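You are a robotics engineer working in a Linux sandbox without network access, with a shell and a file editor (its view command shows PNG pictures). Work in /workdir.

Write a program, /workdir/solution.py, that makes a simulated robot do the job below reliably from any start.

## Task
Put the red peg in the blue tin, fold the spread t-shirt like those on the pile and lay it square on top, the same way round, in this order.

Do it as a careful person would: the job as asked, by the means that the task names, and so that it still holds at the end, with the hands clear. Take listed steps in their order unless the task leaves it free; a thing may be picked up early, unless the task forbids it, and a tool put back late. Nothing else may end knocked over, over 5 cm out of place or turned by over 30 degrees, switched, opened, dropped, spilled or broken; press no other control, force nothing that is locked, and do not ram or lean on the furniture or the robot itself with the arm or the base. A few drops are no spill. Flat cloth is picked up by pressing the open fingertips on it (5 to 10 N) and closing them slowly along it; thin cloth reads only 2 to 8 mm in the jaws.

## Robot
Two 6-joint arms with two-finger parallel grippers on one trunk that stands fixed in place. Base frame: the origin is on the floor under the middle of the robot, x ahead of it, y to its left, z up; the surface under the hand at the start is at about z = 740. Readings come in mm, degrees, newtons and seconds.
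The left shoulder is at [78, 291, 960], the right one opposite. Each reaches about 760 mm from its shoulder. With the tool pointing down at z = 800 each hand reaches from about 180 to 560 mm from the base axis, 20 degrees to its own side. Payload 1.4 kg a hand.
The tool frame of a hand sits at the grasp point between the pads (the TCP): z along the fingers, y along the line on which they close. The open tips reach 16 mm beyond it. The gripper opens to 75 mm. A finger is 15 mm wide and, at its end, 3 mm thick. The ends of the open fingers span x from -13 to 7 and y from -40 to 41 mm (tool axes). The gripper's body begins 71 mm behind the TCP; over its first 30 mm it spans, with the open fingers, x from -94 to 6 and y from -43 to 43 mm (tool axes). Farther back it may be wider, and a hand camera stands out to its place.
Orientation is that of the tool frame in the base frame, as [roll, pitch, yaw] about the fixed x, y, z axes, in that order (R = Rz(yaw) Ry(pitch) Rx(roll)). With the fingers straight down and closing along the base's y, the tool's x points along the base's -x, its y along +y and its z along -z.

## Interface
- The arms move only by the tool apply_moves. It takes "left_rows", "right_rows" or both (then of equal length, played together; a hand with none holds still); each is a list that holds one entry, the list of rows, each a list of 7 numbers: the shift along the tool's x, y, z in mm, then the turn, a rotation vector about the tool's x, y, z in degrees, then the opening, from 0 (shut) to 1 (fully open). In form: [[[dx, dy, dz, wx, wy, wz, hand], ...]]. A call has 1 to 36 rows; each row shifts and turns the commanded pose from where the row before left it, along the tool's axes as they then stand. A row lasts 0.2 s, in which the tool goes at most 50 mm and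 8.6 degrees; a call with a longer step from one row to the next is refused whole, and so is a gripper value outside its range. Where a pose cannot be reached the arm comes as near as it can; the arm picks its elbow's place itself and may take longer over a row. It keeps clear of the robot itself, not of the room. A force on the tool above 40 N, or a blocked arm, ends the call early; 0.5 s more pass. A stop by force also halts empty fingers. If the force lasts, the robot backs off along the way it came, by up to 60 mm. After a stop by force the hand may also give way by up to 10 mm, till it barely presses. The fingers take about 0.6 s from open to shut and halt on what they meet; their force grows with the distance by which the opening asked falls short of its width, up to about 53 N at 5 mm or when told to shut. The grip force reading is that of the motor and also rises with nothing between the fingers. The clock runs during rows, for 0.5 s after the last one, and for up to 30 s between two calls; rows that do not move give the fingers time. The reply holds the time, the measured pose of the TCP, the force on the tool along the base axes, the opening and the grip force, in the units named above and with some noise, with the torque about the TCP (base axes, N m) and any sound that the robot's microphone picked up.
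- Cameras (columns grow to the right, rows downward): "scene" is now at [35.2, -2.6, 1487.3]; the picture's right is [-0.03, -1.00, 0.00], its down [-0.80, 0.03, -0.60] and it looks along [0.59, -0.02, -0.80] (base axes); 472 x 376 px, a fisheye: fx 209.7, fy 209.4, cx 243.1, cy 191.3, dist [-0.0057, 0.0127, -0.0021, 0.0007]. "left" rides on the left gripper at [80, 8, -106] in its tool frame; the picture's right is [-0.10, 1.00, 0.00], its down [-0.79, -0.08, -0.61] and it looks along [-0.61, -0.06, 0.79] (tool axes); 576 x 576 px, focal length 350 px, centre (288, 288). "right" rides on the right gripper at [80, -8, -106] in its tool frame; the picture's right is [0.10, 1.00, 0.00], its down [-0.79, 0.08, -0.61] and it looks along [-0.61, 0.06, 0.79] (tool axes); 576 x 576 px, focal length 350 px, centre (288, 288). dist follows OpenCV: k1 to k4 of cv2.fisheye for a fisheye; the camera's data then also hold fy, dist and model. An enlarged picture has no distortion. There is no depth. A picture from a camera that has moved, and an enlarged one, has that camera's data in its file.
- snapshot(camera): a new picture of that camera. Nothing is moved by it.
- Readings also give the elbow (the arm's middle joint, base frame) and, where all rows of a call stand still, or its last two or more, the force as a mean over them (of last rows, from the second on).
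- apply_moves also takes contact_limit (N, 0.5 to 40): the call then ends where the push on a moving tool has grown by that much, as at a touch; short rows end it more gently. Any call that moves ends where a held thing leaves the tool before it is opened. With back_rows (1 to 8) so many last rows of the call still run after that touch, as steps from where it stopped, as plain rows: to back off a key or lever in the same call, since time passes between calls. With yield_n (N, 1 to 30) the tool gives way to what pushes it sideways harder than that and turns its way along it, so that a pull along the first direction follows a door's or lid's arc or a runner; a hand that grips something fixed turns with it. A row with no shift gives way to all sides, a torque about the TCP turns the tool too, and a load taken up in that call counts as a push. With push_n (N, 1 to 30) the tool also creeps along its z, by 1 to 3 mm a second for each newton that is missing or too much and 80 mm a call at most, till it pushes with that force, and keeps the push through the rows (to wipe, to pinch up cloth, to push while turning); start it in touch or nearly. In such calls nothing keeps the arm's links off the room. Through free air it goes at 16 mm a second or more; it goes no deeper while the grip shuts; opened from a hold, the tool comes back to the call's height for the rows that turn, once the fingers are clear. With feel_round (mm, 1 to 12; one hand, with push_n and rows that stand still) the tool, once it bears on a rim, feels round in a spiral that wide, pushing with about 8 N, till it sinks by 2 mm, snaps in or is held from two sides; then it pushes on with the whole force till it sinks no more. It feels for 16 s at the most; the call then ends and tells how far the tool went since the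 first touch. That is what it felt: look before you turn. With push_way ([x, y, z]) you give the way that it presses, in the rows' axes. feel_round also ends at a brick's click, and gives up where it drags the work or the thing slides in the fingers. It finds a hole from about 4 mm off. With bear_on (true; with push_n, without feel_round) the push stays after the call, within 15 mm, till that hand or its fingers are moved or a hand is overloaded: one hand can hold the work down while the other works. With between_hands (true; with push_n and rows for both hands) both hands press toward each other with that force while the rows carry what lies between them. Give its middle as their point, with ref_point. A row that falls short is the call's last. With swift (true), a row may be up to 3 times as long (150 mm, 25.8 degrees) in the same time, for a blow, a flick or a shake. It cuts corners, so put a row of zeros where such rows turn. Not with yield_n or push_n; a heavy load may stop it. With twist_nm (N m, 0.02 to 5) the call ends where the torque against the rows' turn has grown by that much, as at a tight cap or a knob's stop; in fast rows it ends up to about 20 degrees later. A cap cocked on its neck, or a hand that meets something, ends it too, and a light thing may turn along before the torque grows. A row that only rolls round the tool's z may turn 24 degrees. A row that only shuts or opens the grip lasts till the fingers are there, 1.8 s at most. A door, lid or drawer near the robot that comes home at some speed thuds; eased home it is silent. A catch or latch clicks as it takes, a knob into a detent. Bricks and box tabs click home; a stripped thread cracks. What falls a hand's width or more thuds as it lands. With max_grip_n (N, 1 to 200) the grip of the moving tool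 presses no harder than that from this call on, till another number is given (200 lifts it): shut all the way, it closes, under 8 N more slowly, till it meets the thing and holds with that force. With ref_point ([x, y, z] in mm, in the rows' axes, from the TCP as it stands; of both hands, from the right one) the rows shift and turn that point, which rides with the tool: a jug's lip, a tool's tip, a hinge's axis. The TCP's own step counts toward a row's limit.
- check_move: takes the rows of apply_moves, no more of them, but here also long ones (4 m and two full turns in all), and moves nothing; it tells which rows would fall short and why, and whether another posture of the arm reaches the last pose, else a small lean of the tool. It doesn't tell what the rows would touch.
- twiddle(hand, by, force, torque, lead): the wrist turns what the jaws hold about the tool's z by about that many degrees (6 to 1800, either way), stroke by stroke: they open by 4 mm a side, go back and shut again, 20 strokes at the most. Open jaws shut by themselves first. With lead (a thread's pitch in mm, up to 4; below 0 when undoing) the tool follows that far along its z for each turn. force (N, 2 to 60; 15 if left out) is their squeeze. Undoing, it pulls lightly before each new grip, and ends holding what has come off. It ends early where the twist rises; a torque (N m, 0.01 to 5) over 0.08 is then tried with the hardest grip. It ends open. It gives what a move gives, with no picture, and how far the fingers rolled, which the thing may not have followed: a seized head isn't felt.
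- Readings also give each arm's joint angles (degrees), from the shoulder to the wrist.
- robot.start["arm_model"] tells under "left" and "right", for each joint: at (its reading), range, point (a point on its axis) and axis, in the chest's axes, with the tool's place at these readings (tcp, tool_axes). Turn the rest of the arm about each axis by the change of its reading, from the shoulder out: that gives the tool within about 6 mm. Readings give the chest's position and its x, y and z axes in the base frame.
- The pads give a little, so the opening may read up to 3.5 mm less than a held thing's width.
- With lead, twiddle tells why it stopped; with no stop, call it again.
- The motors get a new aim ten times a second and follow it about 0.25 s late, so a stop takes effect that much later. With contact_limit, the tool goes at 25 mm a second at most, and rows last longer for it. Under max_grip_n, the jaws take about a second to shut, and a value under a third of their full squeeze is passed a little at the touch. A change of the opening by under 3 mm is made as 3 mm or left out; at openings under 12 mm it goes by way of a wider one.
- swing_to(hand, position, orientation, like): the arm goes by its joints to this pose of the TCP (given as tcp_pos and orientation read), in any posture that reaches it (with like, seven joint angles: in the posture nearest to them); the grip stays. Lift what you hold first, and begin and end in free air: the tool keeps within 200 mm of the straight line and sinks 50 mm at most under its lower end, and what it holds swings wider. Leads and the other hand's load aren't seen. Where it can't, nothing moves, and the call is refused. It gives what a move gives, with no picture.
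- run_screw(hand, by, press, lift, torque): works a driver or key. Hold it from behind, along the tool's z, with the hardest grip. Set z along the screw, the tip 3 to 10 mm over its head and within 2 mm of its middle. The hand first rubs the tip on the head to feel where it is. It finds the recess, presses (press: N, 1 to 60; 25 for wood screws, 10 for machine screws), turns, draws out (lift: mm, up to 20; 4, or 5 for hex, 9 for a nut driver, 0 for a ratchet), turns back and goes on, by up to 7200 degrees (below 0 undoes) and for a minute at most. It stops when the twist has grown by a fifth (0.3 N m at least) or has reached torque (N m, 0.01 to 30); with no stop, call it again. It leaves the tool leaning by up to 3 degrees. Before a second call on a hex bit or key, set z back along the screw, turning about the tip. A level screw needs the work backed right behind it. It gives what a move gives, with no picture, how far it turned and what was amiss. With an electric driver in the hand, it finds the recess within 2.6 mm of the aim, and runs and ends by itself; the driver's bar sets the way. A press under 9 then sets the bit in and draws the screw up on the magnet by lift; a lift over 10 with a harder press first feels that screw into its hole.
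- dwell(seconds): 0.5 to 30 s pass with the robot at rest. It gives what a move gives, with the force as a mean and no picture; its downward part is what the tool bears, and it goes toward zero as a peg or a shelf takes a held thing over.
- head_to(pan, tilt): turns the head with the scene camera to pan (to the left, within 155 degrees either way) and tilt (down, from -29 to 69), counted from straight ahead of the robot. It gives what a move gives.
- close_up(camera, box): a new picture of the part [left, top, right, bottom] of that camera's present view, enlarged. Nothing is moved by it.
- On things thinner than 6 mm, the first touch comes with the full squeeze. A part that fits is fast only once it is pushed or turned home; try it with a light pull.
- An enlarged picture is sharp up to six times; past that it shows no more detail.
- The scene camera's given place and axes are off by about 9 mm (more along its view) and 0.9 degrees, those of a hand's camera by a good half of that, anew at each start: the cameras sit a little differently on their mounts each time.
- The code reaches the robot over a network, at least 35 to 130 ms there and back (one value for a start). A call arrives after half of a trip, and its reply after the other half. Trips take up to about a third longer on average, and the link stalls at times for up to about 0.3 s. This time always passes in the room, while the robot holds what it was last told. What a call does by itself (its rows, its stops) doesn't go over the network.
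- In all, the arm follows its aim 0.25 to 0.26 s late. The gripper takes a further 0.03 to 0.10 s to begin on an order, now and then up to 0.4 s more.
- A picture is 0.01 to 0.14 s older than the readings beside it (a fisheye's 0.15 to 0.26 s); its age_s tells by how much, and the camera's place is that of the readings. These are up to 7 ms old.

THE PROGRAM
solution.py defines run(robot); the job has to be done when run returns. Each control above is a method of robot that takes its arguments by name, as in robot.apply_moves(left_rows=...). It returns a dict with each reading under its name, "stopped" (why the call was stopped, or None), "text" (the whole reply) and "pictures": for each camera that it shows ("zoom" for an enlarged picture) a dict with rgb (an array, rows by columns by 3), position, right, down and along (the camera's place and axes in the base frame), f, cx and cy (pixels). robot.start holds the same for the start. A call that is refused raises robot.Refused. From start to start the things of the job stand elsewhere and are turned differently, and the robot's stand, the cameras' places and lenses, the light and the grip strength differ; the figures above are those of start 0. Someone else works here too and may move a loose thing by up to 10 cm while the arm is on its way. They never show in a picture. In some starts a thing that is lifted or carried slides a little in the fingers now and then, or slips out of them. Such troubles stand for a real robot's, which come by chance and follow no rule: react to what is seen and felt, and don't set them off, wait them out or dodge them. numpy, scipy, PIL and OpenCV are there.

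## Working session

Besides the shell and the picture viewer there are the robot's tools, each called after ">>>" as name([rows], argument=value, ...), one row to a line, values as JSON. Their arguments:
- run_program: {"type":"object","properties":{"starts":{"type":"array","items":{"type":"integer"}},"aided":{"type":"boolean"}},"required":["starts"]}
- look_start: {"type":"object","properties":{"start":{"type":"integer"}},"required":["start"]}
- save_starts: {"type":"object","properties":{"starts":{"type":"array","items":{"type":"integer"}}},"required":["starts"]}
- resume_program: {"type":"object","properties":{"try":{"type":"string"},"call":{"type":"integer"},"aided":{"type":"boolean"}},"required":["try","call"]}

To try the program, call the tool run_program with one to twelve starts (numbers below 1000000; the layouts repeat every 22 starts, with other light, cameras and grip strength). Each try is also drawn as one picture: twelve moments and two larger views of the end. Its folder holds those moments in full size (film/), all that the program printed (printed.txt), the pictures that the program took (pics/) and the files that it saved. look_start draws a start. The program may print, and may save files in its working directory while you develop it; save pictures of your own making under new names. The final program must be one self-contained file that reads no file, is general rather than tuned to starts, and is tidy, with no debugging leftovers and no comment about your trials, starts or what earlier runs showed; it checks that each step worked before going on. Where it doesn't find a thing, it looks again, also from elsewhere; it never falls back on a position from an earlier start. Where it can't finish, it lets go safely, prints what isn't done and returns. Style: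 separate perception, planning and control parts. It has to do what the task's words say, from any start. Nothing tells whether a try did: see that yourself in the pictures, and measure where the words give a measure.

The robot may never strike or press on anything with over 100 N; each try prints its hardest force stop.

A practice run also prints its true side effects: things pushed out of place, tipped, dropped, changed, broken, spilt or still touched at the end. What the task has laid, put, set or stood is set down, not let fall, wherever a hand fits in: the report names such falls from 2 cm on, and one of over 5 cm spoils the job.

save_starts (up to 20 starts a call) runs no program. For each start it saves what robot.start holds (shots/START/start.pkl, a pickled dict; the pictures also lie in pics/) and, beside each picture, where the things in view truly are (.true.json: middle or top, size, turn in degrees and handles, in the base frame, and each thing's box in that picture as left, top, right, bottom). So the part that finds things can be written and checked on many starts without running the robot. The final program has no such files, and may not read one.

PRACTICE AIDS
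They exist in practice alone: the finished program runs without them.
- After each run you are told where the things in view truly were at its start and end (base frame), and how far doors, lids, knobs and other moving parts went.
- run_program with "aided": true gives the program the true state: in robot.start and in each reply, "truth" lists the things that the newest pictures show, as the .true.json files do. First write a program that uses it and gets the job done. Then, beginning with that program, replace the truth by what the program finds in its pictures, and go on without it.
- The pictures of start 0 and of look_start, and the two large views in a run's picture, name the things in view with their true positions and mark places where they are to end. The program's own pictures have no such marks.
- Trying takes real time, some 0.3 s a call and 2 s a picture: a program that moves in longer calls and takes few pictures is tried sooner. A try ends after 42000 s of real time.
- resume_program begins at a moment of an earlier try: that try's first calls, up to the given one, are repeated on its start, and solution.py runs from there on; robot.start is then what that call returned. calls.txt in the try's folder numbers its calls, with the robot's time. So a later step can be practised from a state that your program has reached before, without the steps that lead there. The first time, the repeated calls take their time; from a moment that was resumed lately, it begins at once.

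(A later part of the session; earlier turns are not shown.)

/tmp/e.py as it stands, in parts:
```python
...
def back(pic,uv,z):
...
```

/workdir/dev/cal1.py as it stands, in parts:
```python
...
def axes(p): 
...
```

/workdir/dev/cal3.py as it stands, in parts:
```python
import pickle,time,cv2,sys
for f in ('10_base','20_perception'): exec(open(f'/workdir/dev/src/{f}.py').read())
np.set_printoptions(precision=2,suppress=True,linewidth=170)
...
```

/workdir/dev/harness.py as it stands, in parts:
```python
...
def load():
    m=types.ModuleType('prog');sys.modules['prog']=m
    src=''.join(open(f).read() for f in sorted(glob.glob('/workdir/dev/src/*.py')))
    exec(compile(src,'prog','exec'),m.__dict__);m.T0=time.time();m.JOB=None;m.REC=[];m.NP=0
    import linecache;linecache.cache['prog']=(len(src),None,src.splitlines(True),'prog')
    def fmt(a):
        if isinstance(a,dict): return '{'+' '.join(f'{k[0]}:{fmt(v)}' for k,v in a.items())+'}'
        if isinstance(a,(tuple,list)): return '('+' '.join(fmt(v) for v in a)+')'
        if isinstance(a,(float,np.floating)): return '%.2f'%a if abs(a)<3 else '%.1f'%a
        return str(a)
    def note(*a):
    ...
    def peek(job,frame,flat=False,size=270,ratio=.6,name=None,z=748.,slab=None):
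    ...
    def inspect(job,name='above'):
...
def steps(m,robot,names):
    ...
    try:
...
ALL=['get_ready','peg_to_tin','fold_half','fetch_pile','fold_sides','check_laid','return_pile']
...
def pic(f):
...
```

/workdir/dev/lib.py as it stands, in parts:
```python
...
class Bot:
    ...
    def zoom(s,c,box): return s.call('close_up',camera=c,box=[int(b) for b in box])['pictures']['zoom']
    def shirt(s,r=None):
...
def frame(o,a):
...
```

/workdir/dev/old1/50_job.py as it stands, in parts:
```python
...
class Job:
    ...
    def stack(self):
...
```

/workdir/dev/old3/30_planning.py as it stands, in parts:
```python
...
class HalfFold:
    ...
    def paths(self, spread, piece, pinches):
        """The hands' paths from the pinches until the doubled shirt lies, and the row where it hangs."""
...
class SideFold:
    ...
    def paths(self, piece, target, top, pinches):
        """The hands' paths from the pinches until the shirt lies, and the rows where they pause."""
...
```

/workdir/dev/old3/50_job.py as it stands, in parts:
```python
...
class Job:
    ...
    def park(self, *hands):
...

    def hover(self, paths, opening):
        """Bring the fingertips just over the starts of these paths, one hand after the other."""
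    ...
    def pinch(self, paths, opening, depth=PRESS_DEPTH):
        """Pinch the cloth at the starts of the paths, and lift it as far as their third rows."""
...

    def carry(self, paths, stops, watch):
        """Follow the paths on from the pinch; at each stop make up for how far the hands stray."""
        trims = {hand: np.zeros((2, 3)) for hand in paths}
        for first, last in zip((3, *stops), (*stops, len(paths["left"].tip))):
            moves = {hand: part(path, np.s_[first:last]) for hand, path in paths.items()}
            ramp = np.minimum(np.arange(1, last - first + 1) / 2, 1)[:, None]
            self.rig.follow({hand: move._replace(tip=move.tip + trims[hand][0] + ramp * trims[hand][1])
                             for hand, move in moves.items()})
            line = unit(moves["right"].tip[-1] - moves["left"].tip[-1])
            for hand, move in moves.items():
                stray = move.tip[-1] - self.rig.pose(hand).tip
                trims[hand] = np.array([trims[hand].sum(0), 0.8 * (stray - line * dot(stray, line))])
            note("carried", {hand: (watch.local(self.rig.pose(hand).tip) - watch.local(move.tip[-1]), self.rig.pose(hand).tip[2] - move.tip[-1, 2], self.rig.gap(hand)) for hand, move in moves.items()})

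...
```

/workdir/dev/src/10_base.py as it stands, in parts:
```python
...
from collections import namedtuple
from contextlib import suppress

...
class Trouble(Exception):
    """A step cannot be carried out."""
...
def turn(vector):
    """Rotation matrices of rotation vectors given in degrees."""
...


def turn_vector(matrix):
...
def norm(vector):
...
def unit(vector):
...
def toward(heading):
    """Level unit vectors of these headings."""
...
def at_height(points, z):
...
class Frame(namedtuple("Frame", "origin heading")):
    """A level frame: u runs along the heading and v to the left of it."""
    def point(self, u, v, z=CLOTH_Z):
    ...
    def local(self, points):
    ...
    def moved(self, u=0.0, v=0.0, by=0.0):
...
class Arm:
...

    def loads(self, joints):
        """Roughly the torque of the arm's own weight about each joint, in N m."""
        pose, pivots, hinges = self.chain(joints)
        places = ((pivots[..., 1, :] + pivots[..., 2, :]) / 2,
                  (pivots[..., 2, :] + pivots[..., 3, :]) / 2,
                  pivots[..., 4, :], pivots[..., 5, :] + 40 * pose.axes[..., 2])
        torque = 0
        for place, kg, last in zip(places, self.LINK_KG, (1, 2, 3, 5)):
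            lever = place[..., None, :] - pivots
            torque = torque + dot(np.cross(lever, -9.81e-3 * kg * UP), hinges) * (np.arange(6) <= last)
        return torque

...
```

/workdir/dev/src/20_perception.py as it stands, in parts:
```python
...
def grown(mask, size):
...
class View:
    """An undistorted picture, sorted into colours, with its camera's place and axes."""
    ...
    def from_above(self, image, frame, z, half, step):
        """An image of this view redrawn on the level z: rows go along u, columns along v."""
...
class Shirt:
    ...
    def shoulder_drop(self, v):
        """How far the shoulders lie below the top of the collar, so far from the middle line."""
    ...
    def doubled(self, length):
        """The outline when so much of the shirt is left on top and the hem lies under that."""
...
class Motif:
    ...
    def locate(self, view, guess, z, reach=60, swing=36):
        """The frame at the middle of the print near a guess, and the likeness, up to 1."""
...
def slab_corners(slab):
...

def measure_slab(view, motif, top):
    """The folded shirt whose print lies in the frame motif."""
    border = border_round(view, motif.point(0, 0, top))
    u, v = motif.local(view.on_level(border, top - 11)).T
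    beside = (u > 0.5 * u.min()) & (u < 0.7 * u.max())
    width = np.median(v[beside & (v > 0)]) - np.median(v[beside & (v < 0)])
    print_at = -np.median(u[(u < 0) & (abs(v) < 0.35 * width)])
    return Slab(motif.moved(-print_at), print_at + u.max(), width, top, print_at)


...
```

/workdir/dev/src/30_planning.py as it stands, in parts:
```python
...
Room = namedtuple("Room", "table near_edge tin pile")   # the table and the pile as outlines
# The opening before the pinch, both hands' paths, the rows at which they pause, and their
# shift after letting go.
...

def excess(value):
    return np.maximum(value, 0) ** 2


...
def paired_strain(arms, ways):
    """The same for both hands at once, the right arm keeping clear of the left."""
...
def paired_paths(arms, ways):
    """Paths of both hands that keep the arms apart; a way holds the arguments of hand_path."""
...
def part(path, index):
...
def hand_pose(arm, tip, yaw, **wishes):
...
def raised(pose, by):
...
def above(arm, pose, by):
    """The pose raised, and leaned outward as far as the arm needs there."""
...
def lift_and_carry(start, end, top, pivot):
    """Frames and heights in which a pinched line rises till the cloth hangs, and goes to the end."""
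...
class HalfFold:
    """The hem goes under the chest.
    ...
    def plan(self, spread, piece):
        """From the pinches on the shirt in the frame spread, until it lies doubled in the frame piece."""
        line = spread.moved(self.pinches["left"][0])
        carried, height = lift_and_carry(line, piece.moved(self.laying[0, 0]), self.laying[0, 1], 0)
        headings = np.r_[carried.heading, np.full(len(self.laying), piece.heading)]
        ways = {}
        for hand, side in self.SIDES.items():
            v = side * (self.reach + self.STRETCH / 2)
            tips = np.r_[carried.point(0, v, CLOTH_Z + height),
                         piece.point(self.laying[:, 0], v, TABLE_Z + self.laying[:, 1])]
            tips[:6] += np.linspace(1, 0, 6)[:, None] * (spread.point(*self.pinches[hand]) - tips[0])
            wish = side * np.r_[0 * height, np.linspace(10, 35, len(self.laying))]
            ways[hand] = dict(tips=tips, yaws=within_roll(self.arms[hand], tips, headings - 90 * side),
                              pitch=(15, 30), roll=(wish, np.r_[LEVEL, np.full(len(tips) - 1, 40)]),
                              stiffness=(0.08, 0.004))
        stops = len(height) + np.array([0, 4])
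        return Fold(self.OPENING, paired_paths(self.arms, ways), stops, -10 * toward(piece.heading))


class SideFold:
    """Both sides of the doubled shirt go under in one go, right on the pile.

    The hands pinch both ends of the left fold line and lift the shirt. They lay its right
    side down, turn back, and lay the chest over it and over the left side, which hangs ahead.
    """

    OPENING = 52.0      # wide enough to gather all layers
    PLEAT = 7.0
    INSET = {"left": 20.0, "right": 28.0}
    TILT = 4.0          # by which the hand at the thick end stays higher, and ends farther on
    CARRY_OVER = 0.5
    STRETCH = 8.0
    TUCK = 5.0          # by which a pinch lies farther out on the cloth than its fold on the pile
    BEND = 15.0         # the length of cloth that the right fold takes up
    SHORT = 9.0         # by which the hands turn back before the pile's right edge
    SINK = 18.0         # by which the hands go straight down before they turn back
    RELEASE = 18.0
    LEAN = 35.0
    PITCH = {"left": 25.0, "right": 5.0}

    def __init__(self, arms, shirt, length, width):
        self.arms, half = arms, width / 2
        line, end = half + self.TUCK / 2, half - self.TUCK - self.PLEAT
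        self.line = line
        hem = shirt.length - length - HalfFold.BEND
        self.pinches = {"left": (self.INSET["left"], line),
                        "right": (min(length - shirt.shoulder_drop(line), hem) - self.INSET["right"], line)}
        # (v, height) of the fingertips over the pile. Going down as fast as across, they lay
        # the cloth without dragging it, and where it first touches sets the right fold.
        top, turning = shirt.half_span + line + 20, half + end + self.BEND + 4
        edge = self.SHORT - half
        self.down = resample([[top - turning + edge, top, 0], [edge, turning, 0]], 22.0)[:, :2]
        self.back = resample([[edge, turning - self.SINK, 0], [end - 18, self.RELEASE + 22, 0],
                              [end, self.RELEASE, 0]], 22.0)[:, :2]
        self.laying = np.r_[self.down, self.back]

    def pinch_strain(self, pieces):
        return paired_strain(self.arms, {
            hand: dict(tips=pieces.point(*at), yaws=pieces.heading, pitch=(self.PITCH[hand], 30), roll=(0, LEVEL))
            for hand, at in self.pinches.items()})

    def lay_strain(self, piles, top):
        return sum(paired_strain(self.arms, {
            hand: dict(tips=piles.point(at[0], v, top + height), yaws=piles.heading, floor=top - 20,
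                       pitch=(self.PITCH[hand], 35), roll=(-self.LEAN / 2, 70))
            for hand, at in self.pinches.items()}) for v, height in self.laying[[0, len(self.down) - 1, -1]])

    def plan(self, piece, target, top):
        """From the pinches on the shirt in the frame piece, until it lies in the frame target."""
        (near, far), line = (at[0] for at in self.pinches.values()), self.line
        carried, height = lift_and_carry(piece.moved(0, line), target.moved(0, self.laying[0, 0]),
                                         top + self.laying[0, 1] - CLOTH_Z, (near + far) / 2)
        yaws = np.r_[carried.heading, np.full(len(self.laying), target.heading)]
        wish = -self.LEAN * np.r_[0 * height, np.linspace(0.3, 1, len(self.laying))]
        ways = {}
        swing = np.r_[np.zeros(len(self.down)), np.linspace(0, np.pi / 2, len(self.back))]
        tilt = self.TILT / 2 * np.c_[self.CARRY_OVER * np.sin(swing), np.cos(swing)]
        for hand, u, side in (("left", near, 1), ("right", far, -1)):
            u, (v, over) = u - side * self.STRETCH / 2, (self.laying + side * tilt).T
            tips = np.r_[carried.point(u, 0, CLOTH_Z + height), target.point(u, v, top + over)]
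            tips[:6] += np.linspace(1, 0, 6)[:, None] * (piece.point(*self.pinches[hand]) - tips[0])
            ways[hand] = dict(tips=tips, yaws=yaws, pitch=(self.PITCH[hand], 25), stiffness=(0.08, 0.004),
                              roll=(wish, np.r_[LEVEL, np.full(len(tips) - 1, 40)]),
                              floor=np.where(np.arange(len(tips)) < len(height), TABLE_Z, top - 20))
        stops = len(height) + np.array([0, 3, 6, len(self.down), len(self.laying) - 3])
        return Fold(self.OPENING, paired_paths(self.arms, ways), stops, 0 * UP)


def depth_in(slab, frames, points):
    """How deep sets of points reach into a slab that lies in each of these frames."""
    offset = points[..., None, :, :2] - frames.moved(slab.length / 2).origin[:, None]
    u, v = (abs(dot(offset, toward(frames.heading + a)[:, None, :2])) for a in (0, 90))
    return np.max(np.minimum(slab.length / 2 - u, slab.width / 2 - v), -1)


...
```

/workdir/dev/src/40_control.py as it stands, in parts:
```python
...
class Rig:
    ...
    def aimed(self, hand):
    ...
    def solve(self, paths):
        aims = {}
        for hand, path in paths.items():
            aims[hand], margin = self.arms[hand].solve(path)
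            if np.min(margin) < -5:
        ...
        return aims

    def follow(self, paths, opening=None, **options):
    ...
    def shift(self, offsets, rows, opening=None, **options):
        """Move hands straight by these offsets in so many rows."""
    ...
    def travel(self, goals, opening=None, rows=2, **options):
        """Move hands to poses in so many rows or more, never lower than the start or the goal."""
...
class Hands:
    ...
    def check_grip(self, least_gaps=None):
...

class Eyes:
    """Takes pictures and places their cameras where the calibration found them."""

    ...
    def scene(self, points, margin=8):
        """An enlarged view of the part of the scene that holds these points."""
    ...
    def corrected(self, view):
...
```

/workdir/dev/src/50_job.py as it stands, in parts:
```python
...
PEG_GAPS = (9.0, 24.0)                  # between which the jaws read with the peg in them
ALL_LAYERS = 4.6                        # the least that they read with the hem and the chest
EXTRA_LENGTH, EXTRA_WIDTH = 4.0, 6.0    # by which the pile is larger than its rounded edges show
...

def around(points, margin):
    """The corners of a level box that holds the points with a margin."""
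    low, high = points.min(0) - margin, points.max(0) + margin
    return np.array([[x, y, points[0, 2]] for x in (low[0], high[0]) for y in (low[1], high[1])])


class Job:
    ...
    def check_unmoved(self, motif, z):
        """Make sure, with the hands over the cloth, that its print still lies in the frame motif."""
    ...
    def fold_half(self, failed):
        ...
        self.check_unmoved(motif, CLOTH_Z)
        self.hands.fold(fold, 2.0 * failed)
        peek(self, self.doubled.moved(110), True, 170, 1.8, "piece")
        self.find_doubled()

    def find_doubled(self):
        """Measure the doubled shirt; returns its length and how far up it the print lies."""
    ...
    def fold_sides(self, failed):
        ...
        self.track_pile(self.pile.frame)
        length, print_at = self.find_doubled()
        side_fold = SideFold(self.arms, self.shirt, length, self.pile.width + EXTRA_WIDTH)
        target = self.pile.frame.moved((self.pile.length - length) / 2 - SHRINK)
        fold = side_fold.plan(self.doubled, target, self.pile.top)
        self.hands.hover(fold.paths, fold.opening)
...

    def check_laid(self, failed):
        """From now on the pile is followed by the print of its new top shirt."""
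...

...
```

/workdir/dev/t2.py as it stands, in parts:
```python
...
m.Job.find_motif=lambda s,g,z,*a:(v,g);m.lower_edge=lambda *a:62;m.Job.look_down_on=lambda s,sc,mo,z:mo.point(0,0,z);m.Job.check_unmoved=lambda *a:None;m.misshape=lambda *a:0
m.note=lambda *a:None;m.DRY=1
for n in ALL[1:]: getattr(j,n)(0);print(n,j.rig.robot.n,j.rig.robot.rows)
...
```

View /workdir/view/m.png

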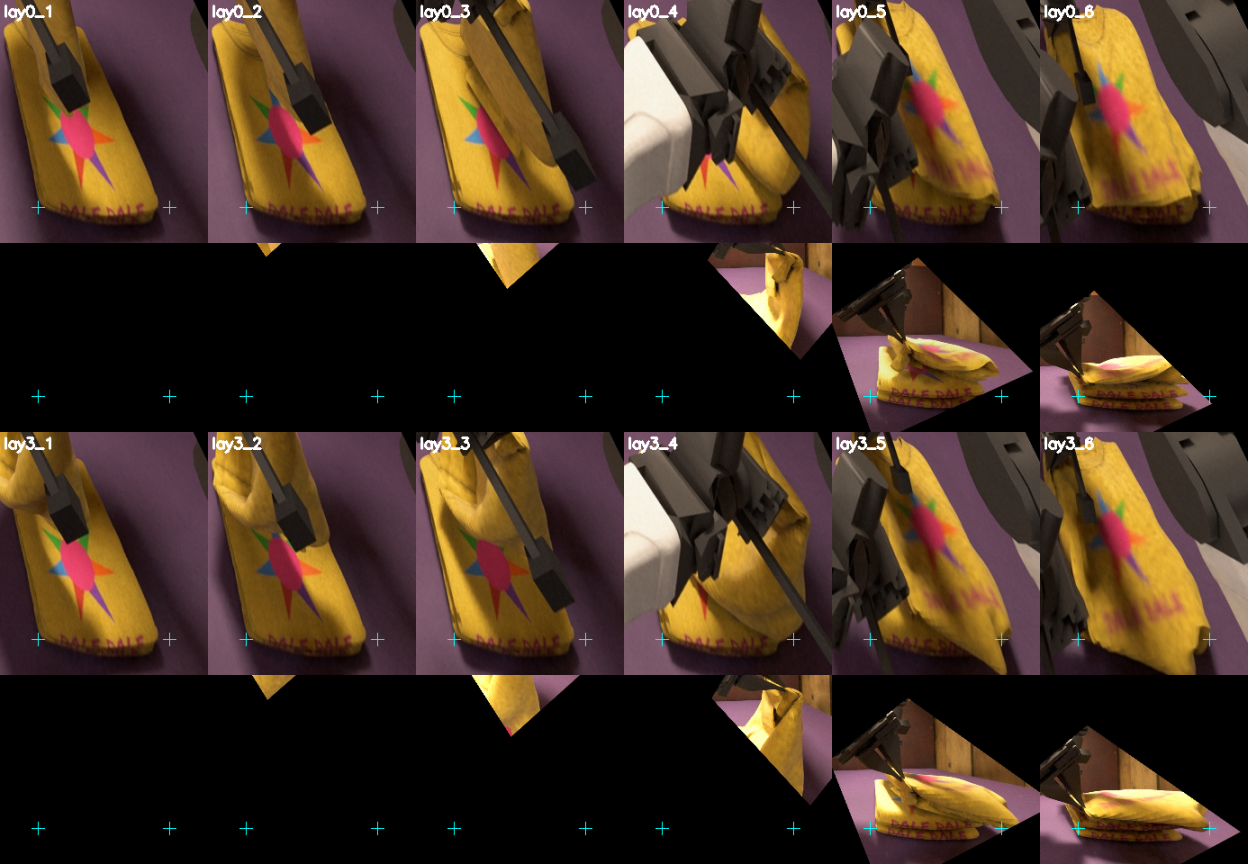

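```bash
cd /workdir; cp -r dev/src dev/old4; python3 - <<'EOF'
import re
def sub(f,a,b,n=1):
    s=open(f).read();assert s.count(a)>=1,(f,a);open(f,'w').write(s.replace(a,b,n))
def between(f,a,b,new):
    s=open(f).read();i=s.index(a);j=s.index(b,i);open(f,'w').write(s[:i]+new+s[j:])
B,P,L,C,J=['dev/src/'+n+'.py' for n in('10_base','20_perception','30_planning','40_control','50_job')]
sub(B,"from contextlib import suppress","from contextlib import contextmanager, suppress")
sub(B,'''    def loads(self, joints):''','''    def reach(self, pose):
        """The same as solve, with each pose leaned as little as it takes to be reached."""
        leans = np.arange(3, 19, 3)[:, None, None] * toward(np.arange(0, 360, 45))
        leans = turn(np.r_[np.zeros((1, 3)), leans.reshape(-1, 3)])
        joints, margin = self.solve(Pose(pose.tip[..., None, :], leans @ pose.axes[..., None, :, :]))
        best = np.argmax(np.minimum(margin, 0), -1)[..., None, None]
        return np.take_along_axis(joints, best, -2)[..., 0, :], margin.max(-1)

    def loads(self, joints):''')
sub(P,'''def measure_slab(view''','''def right_edge(view, slab, along):
    """How far right of a slab's middle line the cloth ends, at these places from its middle."""
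    half, rows = 170, np.int32(along) + 170
    cloth, table = (view.from_above(mask, slab.frame.moved(slab.length / 2), slab.top, half, 1)[rows, :half] > 0.5
                    for mask in (view.cloth, grown(view.table, 9)))
    first = np.argmax(cloth, 1)
    return np.where(cloth.any(1) & table[np.arange(len(rows)), first], half - first, np.nan)


def measure_slab(view''')
between(L,"# The opening before the pinch","\n\ndef excess",'''# The opening before the pinch, both hands' paths, and the rows at which they pause.
Fold = namedtuple("Fold", "opening paths stops")
''')
sub(L,"stops, -10 * toward(piece.heading))","stops)")
between(L,"    OPENING = 52.0 ","def depth_in(",'''    OPENING = 52.0      # wide enough to gather all layers
    INSET = {"left": 20.0, "right": 28.0}       # of the pinches from the cloth's ends
    PLEAT = {"left": 7.0, "right": 19.0}        # how far inside the left fold the fingertips end
    PITCH = {"left": 25.0, "right": 5.0}
    STRETCH = 8.0       # by which the hands aim farther apart than the cloth allows
    BEND = 19.0         # the length of cloth that the right fold takes up
    SHORT = 9.0         # by which the hands turn back before the pile's right edge
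    SINK = 18.0         # by which they go straight down there
    RELEASE = 18.0      # the fingertips' height when they let go
    LEAN, LAST_LEAN = 35.0, 50.0

    def __init__(self, arms, shirt, length, width):
        self.arms, self.half, self.line = arms, width / 2, width / 2 + 2.5
        self.hanging = shirt.half_span + self.line + 20
        far_end = min(length - shirt.shoulder_drop(self.line), shirt.length - length - HalfFold.BEND)
        self.pinches = {"left": (self.INSET["left"], self.line),
                        "right": (far_end - self.INSET["right"], self.line)}

    def laying(self, hand, wider=0.0):
        """(v, height) of the fingertips over the pile, for a right fold so much farther out.

        Going down as fast as across, they lay the cloth without dragging it, and where it
        first touches sets the right fold.
        """
        end, edge = self.half - self.PLEAT[hand], self.SHORT - self.half - wider
        turning, top = self.half + wider + end + self.BEND, self.hanging - self.PLEAT[hand] + 12
        return np.r_[np.linspace([top - turning + edge, top], [edge, turning], 13),
                     np.linspace([edge, turning - self.SINK], [end - 18, self.RELEASE + 22], 11),
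                     [[end, self.RELEASE]]]

    def pinch_strain(self, pieces):
        return paired_strain(self.arms, {
            hand: dict(tips=pieces.point(*at), yaws=pieces.heading, pitch=(self.PITCH[hand], 30), roll=(0, LEVEL))
            for hand, at in self.pinches.items()})

    def lay_strain(self, piles, top):
        def way(hand, row):
            v, height = self.laying(hand)[row]
            return dict(tips=piles.point(self.pinches[hand][0], v, top + height), yaws=piles.heading,
                        floor=top - 20, pitch=(self.PITCH[hand], 35), roll=(-self.LEAN / 2, 70))

        return sum(paired_strain(self.arms, {hand: way(hand, row) for hand in HANDS}) for row in (0, 12, -1))

    def plan(self, piece, target, top, wider):
        """From the pinches on the shirt in the frame piece, until it lies in the frame target."""
        near, far = (at[0] for at in self.pinches.values())
        first = self.laying("right")[0]
        carried, height = lift_and_carry(piece.moved(0, self.line), target.moved(0, first[0]),
                                         top + first[1] - CLOTH_Z, (near + far) / 2)
        ways = {}
        for hand, u in (("left", near - self.STRETCH / 2), ("right", far + self.STRETCH / 2)):
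            v, over = self.laying(hand, wider[hand]).T
            tips = np.r_[carried.point(u, 0, CLOTH_Z + height), target.point(u, v, top + over)]
            tips[:6] += np.linspace(1, 0, 6)[:, None] * (piece.point(*self.pinches[hand]) - tips[0])
            last = len(height)
            tips[last - 4:last] += np.linspace(0.25, 1, 4)[:, None] * (tips[last] - tips[last - 1])
            wish = -self.LEAN * np.r_[0 * height, np.linspace(0.3, 1, len(v))]
            ways[hand] = dict(tips=tips, yaws=np.r_[carried.heading, np.full(len(v), target.heading)],
                              pitch=(self.PITCH[hand], 25), stiffness=(0.08, 0.004),
                              roll=(wish, np.r_[LEVEL, np.full(len(tips) - 1, 40)]),
                              floor=np.where(np.arange(len(tips)) < last, TABLE_Z, top - 20))
        return Fold(self.OPENING, paired_paths(self.arms, ways), len(height) + np.array([0, 3, 6, 13, 22]))

    def leaning_over(self, pose, target):
        """The path on which the right hand tips its pleat of cloth over to the left."""
        goal = hand_pose(self.arms["right"], pose.tip, target.heading, floor=pose.tip[2] - 40,
                         pitch=(self.PITCH["right"], 25), roll=(-self.LAST_LEAN, 10))
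        shares = np.linspace(0, 1, 9)[1:, None]
        return Pose(pose.tip + 0 * shares, turn(shares * turn_vector(goal.axes @ pose.axes.T)) @ pose.axes)


''')
sub(C,"aims[hand], margin = self.arms[hand].solve(path)","aims[hand], margin = self.arms[hand].reach(path)")
between(C,"    def carry(self","class Eyes",'''    @contextmanager
    def holding(self, fold, deeper, least_gaps=None):
        """Pinch the cloth for a fold; if anything goes wrong while it is held, lay it back."""
        try:
            self.pinch(fold.paths, fold.opening, deeper)
            self.check_grip(least_gaps)
            yield
        except Trouble:
            with suppress(Trouble):
                self.go_back(fold, 0)
            self.let_go(HANDS)
            raise

    def carry(self, fold, start=3):
        """Follow a fold's paths from this row on; at each stop make up for how far the hands stray."""
        trims = {hand: np.zeros((2, 3)) for hand in HANDS}
        for first, last in zip((start, *fold.stops), (*fold.stops, None)):
            self.check_grip()
            moves = {hand: part(path, np.s_[first:last]) for hand, path in fold.paths.items()}
            ramp = np.minimum(np.arange(1, len(moves["left"].tip) + 1) / 2, 1)[:, None]
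            self.rig.follow({hand: move._replace(tip=move.tip + trims[hand][0] + ramp * trims[hand][1])
                             for hand, move in moves.items()})
            line = unit(moves["right"].tip[-1] - moves["left"].tip[-1])
            for hand, move in moves.items():
                stray = move.tip[-1] - self.rig.pose(hand).tip
                trims[hand] = np.array([trims[hand].sum(0), 0.8 * (stray - line * dot(stray, line))])
            note("carried", {hand: (self.rig.pose(hand).tip - move.tip[-1], self.rig.gap(hand)) for hand, move in moves.items()})

    def go_back(self, fold, row):
        """Go back along a fold's paths as far as this row."""
        now = np.argmin(sum(norm(path.tip - self.rig.aimed(hand).tip) for hand, path in fold.paths.items()))
        self.rig.follow({hand: part(path, np.r_[now:row:-1, row]) for hand, path in fold.paths.items()})

    def let_go(self, hands, away=0 * UP):
        """Open the fingers a little and draw them out of the cloth, ending so far aside."""
        self.rig.shift({hand: 1.2 * UP for hand in hands}, 3, 20)
        moves, shares = {}, np.array([[0.3], [0.65], [1.0]])
        for hand in hands:
            pose = self.rig.aimed(hand)
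            tips = pose.tip + shares * (away - 30 * pose.axes[:, 2]) + shares ** 2 * 25 * UP
            moves[hand] = Pose(tips, np.stack([pose.axes] * len(tips)))
        self.rig.follow(moves)

    def stroke(self, hand, path):
        """Come down beside the pile with shut fingers, feel for the table, push along the path and park."""
        rig, arm, start = self.rig, self.arms[hand], part(path, 0)
        rig.travel({hand: above(arm, start, 85)}, 0)
        rig.travel({hand: start._replace(tip=at_height(start.tip, TABLE_Z + 2))}, rows=5)
        felt = rig.pose(hand).tip[2] - TABLE_Z
        note("beside", felt)
        if felt > 26:
            raise Trouble("the fingers met something beside the pile")
        path = raised(path, max(felt, 0))
        rig.follow({hand: path})
        rig.travel({hand: above(arm, part(path, -1), 85)}, rows=3)
        self.park(hand)


''')
sub(J,"ALL_LAYERS = 4.6 ","ALL_LAYERS = 3.9 ")
sub(J,'''        self.hands.fold(fold, 2.0 * failed)
''','''        with self.hands.holding(fold, 2.0 * failed):
            self.hands.carry(fold)
        self.hands.let_go(HANDS, -10 * toward(self.doubled.heading))
        self.hands.park()
''')
between(J,"        fold = side_fold.plan(self.doubled, target","    def check_laid",'''        wider = dict.fromkeys(HANDS, 0.0)
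        fold = side_fold.plan(self.doubled, target, self.pile.top, wider)
        note("edge", self.pile_edge())
        self.hands.hover(fold.paths, fold.opening)
        self.check_unmoved(self.doubled.moved(print_at), CLOTH_Z + 3)
        with self.hands.holding(fold, 2.0 * failed, {"right": ALL_LAYERS} if failed < 2 else None):
            self.hands.carry(fold)
            for k, change in enumerate(TRIALS + [None]):
                note("edge", self.pile_edge())
                peek(self, self.pile.frame.moved(self.pile.length / 2), True, 160, 0.9, "held%d" % k, self.pile.top + 15, self.pile)
                inspect(self)
                if change is None:
                    break
                self.hands.go_back(fold, fold.stops[0])
                wider = dict(zip(HANDS, change))
                fold = side_fold.plan(self.doubled, target, self.pile.top, wider)
                self.hands.carry(fold, fold.stops[0] - 1)
        self.laid = target.moved(print_at)
        self.hands.let_go(["left"])
        self.hands.park("left")
        self.rig.follow({"right": side_fold.leaning_over(self.rig.aimed("right"), target)})
        self.hands.let_go(["right"])
        self.hands.park("right")
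        note("edge", self.pile_edge())

    def pile_edge(self):
        view = self.eyes.scene(around(slab_corners(self.pile), 45))
        return right_edge(view, self.pile, np.arange(-130, 111, 20))

''')
sub(J,"\n\ndef around(","TRIALS = []\n\n\ndef around(")
EOF
sed -n 10,18p dev/src/50_job.py; python3 dev/t2.py
cat > dev/t5.py <<'EOF'
import sys;sys.path.insert(0,'/workdir/dev')
from harness import *
m=load();os.chdir('/tmp')
for s,D in ((281,m.Frame(np.array([504.9,82.8]),-86.)),(277,None),(278,None),(270,None),(264,None),(265,None)):
    j=pickle.load(open(glob.glob('/workdir/runs/024_start%d/ck_fetchpile*'%s)[0],'rb'));D=D or j.doubled;t=time.time()
    sf=m.SideFold(j.arms,j.shirt,226,j.pile.width+6);F=j.pile.frame;f=sf.plan(D,F.moved(3),j.pile.top,dict(left=0,right=0));t=time.time()-t
    for h,p in f.paths.items():
        a=j.arms[h];q,mg=a.solve(p);e=m.part(p,-1)
        print(s,h,'%.1fs'%t,'margins',mg[:3],mg.min().round(),a.reach(p)[1].min().round(),'end z',F.local(F.origin+100*e.axes[:2,2]),end=' ')
        if h=='right':
            l=sf.leaning_over(e,F);print('lean',F.local(F.origin+100*l.axes[-1,:2,2]),a.solve(l)[1].round(),end='')
        print()
    v=j.eyes.corrected(m.View(pic([f[:-4] for f in sorted(glob.glob('/workdir/runs/024_start%d/pics/*zoom.png'%s)) if int(f.split('/')[-1][:3])>int(re.search(r'(\d+) %s s dwell'%j.rig.reading['clock'],open('/workdir/runs/024_start%d/calls.txt'%s).read()).group(1))][0])))
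    print('   edge',m.right_edge(v,j.pile,np.arange(-130,111,20)),j.pile.width)
print(sf.laying('left').T,sf.laying('right').T)
EOF
sed -i '1s/import sys;/import sys,re;/' dev/t5.py; python3 dev/t5.py
```

```text
LOOKOUTS = np.array([[x, y, TABLE_Z] for x in (400, 600) for y in (350, 150)], float)
PEG_GAPS = (9.0, 24.0)                  # between which the jaws read with the peg in them
ALL_LAYERS = 3.9                        # the least that they read with the hem and the chest
EXTRA_LENGTH, EXTRA_WIDTH = 4.0, 6.0    # by which the pile is larger than its rounded edges show
SHRINK = -5.0                            # by which the thick end of the laid shirt draws back
TRIALS = []


def around(points, margin):
327 142
misshape 0.4141654561992438
Block(frame=Frame(origin=array([367.2, 125.4]), heading=13.874126692139264), length=63.72656553828672, width=15.994230572224797, height=15.899405516718565) Tin(centre=array([388.5, 252.9]), radius=50.072371284818985, height=30.724581851149672)
peg_to_tin 24 51
fold_half 36 180
fetch_pile 51 319
fold_sides 73 507
check_laid 73 507
return_pile 88 667
[399.2 349.9 934.9]
[383.7 157.2 934.1]
[532.8 343.8 922.9]
[519.9 172.3 916.3]
281 left 0.6s margins [-5.2  8.5 14.5] -5.0 29.0 end z [ 57.4 -52.7] 
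281 right 0.6s margins [-13.2  10.   17.7] -13.0 17.0 end z [42.3  0. ] lean [ 34.2 -72. ] [58. 54. 50. 45. 40. 34. 27. 18.]
   edge [nan nan nan nan nan nan nan nan nan nan nan nan nan] 194.10080052377128
277 left 0.5s margins [15.7 15.3 14.6] 4.0 43.0 end z [ 57.4 -47. ] 
277 right 0.5s margins [6.5 9.4 9.1] 6.0 10.0 end z [25.9  8.4] lean [ 57.4 -57.9] [36. 35. 33. 30. 28. 25. 21. 17.]
   edge [ nan  nan  nan  nan 170.  nan  nan  nan  nan  nan  nan  nan  nan] 181.11923308352385
278 left 0.5s margins [11.8 11.5 11.7] 8.0 44.0 end z [ 57.4 -47. ] 
278 right 0.5s margins [ 5.7 13.8 13.9] 6.0 11.0 end z [25.9  0. ] lean [ 42.3 -64.1] [45. 42. 39. 35. 31. 27. 22. 15.]
   edge [nan nan nan nan nan nan nan nan nan nan nan nan nan] 189.781012596025
270 left 0.6s margins [12.4 12.1 12.3] 8.0 42.0 end z [ 50.  -55.7] 
270 right 0.6s margins [10.9 10.1  9.2] 8.0 9.0 end z [25.9  8.4] lean [ 34.2 -66.4] [50. 46. 42. 37. 32. 27. 20. 10.]
   edge [ nan  nan  nan  nan  nan  nan  nan  nan  nan  nan  nan 121.  nan] 179.87027407362297
264 left 0.6s margins [31.4 31.2 30.6] 6.0 45.0 end z [ 50.  -49.7] 
264 right 0.6s margins [8.1 8.2 8.3] 8.0 8.0 end z [17.4  8.6] lean [ 42.3 -64.1] [43. 40. 36. 33. 29. 24. 18. 10.]
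   edge [ nan  nan  nan  nan  nan  nan  nan  nan  nan  nan  nan  nan 170.] 185.6714178014543
265 left 0.5s margins [ 9.  18.9 21.4] 5.0 33.0 end z [ 50.  -55.7] 
265 right 0.5s margins [ 0.2 11.1 15.8] 0.0 11.0 end z [25.9  0. ] lean [ 34.2 -66.4] [44. 41. 37. 33. 29. 24. 18. 11.]
   edge [ nan  nan  nan 125. 170. 170.  nan  nan  nan  nan  nan  nan  nan] 192.23974225175914
[[ 85.5  70.8  56.2  41.6  26.9  12.3  -2.3 -17.  -31.6 -46.2 -60.9 -75.5 -90.1 -90.1 -73.7 -57.3 -40.8 -24.4  -8.    8.4  24.8  41.3  57.7  74.1  92.1]
 [385.8 371.2 356.6 341.9 327.3 312.7 298.  283.4 268.8 254.1 239.5 224.9 210.2 192.2 177.  161.8 146.6 131.3 116.1 100.9  85.7  70.4  55.2  40.   18. ]] [[ 85.5  70.8  56.2  41.6  26.9  12.3  -2.3 -17.  -31.6 -46.2 -60.9 -75.5 -90.1 -90.1 -74.9 -59.7 -44.4 -29.2 -14.    1.2  16.4  31.7  46.9  62.1  80.1]
 [373.8 359.2 344.6 329.9 315.3 300.7 286.  271.4 256.8 242.1 227.5 212.9 198.2 180.2 166.2 152.2 138.2 124.1 110.1  96.1  82.1  68.   54.   40.   18. ]]
```

```bash
cd /workdir; grep -n -A4 "237.4 s dwell" runs/024_start267/calls.txt; python3 - <<'EOF'
import sys,re;sys.path.insert(0,'/workdir/dev')
from harness import *
m=load();os.chdir('/tmp')
d='/workdir/runs/024_start267/'
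j=pickle.load(open(glob.glob(d+'ck_fetchpile*')[0],'rb'))
for n in (178,179,181,182,204,210):
    v=j.eyes.corrected(m.View(pic(d+'pics/%d_zoom'%n)))
    print(n,m.right_edge(v,j.pile,np.arange(-130,111,20)),j.pile.width)
EOF
```

```text
154:154 237.4 s dwell
155-155 237.4 s close_up
156-156 237.6 s close_up
157-157 243.7 s apply_moves
158-158 248.6 s apply_moves
178 [nan 83. 87. 88. 88. 89. 89. 90. 91. 90. 89. 73. nan] 186.9710789989161
179 [nan 82. 86. 87. 87. 88. 88. 90. 90. 88. 89. 73. nan] 186.9710789989161
181 [nan 82. 87. 88. 88. 89. 89. 89. 90. 89. 88. 72. nan] 186.9710789989161
182 [nan nan nan nan nan nan nan nan nan nan nan nan nan] 186.9710789989161
204 [ nan  83.  nan 100. 105. 103.  94.  89.  91.  94.  96. 100.  88.] 186.9710789989161
210 [ nan  82.  nan 100. 106. 103.  95.  89.  90.  94.  97. 100.  88.] 186.9710789989161
```

```bash
cd /workdir; python3 - <<'EOF'
import sys,re;sys.path.insert(0,'/workdir/dev')
from harness import *
m=load();os.chdir('/tmp')
for d in sorted(glob.glob('/workdir/runs/02[04]_*/')):
    ck=glob.glob(d+'ck_fetchpile*')
    if not ck: continue
    j=pickle.load(open(ck[0],'rb'));out=[]
    for f in sorted(glob.glob(d+'pics/*zoom.png'))[8:]:
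        v=j.eyes.corrected(m.View(pic(f[:-4])));e=m.right_edge(v,j.pile,np.arange(-70,71,20))
        if np.all((e>75)&(e<110)) and j.motif.locate(v,j.pile.frame.moved(j.pile.print_at),j.pile.top,6,0)[1]>.8: out.append(e)
        if len(out)==2: break
    T=[l for l in open(d+'log.txt') if ' truth ' in l]
    print(d[-4:-1],out[-1] if out else None,'w %.0f top %.0f'%(j.pile.width,j.pile.top),T[0].split('truth')[1].strip() if T else '')
EOF
```

```text
247 [88. 87. 88. 89. 89. 90. 88. 87.] w 183 top 774 ((462.0 -558.0 771.0 -12.0) (470.0 -571.0 750.0 -15.0))
249 [87. 87. 89. 89. 90. 90. 89. 89.] w 184 top 777 ((375.0 -516.0 771.0 -10.0) (383.0 -530.0 750.0 -12.0))
252 [88. 88. 89. 89. 90. 90. 90. 89.] w 190 top 774 ((472.0 -480.0 771.0 15.0) (486.0 -479.0 750.0 13.0))
254 [88. 88. 90. 90. 91. 91. 90. 90.] w 181 top 774 ((494.0 -565.0 771.0 -23.0) (499.0 -571.0 750.0 -25.0))
255 [88. 88. 90. 89. 90. 91. 90. 89.] w 181 top 776 ((438.0 -518.0 771.0 -14.0) (446.0 -529.0 750.0 -17.0))
256 [87. 87. 88. 89. 90. 90. 89. 89.] w 190 top 774 ((448.0 -543.0 771.0 6.0) (461.0 -546.0 750.0 4.0))
258 [87. 87. 88. 88. 89. 89. 88. 88.] w 196 top 779 ((524.0 -580.0 771.0 31.0) (535.0 -584.0 750.0 29.0))
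261 [88. 88. 89. 90. 91. 91. 90. 90.] w 194 top 773 ((455.0 -550.0 771.0 17.0) (468.0 -549.0 750.0 14.0))
264 [86. 86. 88. 88. 89. 90. 89. 88.] w 186 top 776 ((411.0 -518.0 771.0 -4.0) (421.0 -530.0 750.0 -6.0))
265 [87. 87. 89. 89. 89. 89. 88. 88.] w 192 top 781 ((471.0 -564.0 771.0 16.0) (484.0 -563.0 750.0 13.0))
267 [87. 87. 88. 88. 90. 90. 88. 89.] w 187 top 776 ((330.0 -514.0 771.0 0.00) (341.0 -523.0 750.0 -3.0))
270 [86. 86. 88. 88. 88. 89. 87. 87.] w 180 top 777 ((397.0 -425.0 771.0 -8.0) (406.0 -441.0 750.0 -10.0))
274 [88. 88. 90. 89. 90. 90. 89. 89.] w 189 top 773 ((472.0 -480.0 771.0 15.0) (486.0 -479.0 750.0 13.0))
277 [87. 87. 88. 88. 89. 90. 89. 89.] w 181 top 777 ((438.0 -518.0 771.0 -14.0) (446.0 -529.0 750.0 -17.0))
278 [87. 87. 89. 89. 89. 90. 89. 89.] w 190 top 774 ((448.0 -543.0 771.0 6.0) (461.0 -546.0 750.0 4.0))
279 [87. 88. 89. 90. 90. 90. 89. 89.] w 188 top 776 ((494.0 -581.0 771.0 -1.00) (504.0 -591.0 750.0 -4.0))
280 [88. 86. 86. 84. 84. 83. 82. 81.] w 196 top 778 ((524.0 -580.0 771.0 31.0) (535.0 -584.0 750.0 29.0))
281 [88. 88. 89. 90. 90. 90. 89. 89.] w 194 top 777 ((496.0 -610.0 771.0 11.0) (510.0 -609.0 750.0 9.0))
```

```bash
cd /workdir; python3 - <<'EOF'
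def sub(f,a,b,n=1):
    s=open(f).read();assert s.count(a)>=1,(f,a);open(f,'w').write(s.replace(a,b,n))
J='dev/src/50_job.py'
sub(J,'''        length, print_at = self.find_doubled()
        side_fold = SideFold(self.arms, self.shirt, length, self.pile.width + EXTRA_WIDTH)
''','''        bare = self.pile_edge()
        note("edge", bare)
        inspect(self)
        length, print_at = self.find_doubled()
        side_fold = SideFold(self.arms, self.shirt, length, 2 * (np.nanmedian(bare[3:11]) + 8.5))
''')
sub(J,'''        note("edge", self.pile_edge())
        self.hands.hover''','''        self.hands.hover''')
EOF
cat > solution.py <<'EOF'
import sys; sys.path.insert(0,'/workdir/dev')
from harness import *
def run(robot):
    m=load();m.TRIALS=[(6,6),(-6,-6),(0,0)];steps(m,robot,ALL[:-1])
EOF
sed -i 's/^m.note=lambda \*a:None;m.DRY=1/m.note=lambda *a:None;m.DRY=1;m.TRIALS=[(6,6)];m.right_edge=lambda v,s,a:89.+0*a/' dev/t2.py; python3 dev/t2.py | tail -11 | head -7
```

```text
Block(frame=Frame(origin=array([367.2, 125.4]), heading=13.874126692139264), length=63.72656553828672, width=15.994230572224797, height=15.899405516718565) Tin(centre=array([388.5, 252.9]), radius=50.072371284818985, height=30.724581851149672)
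peg_to_tin 24 51
fold_half 36 180
fetch_pile 51 319
fold_sides 81 553
check_laid 81 553
return_pile 96 713
```

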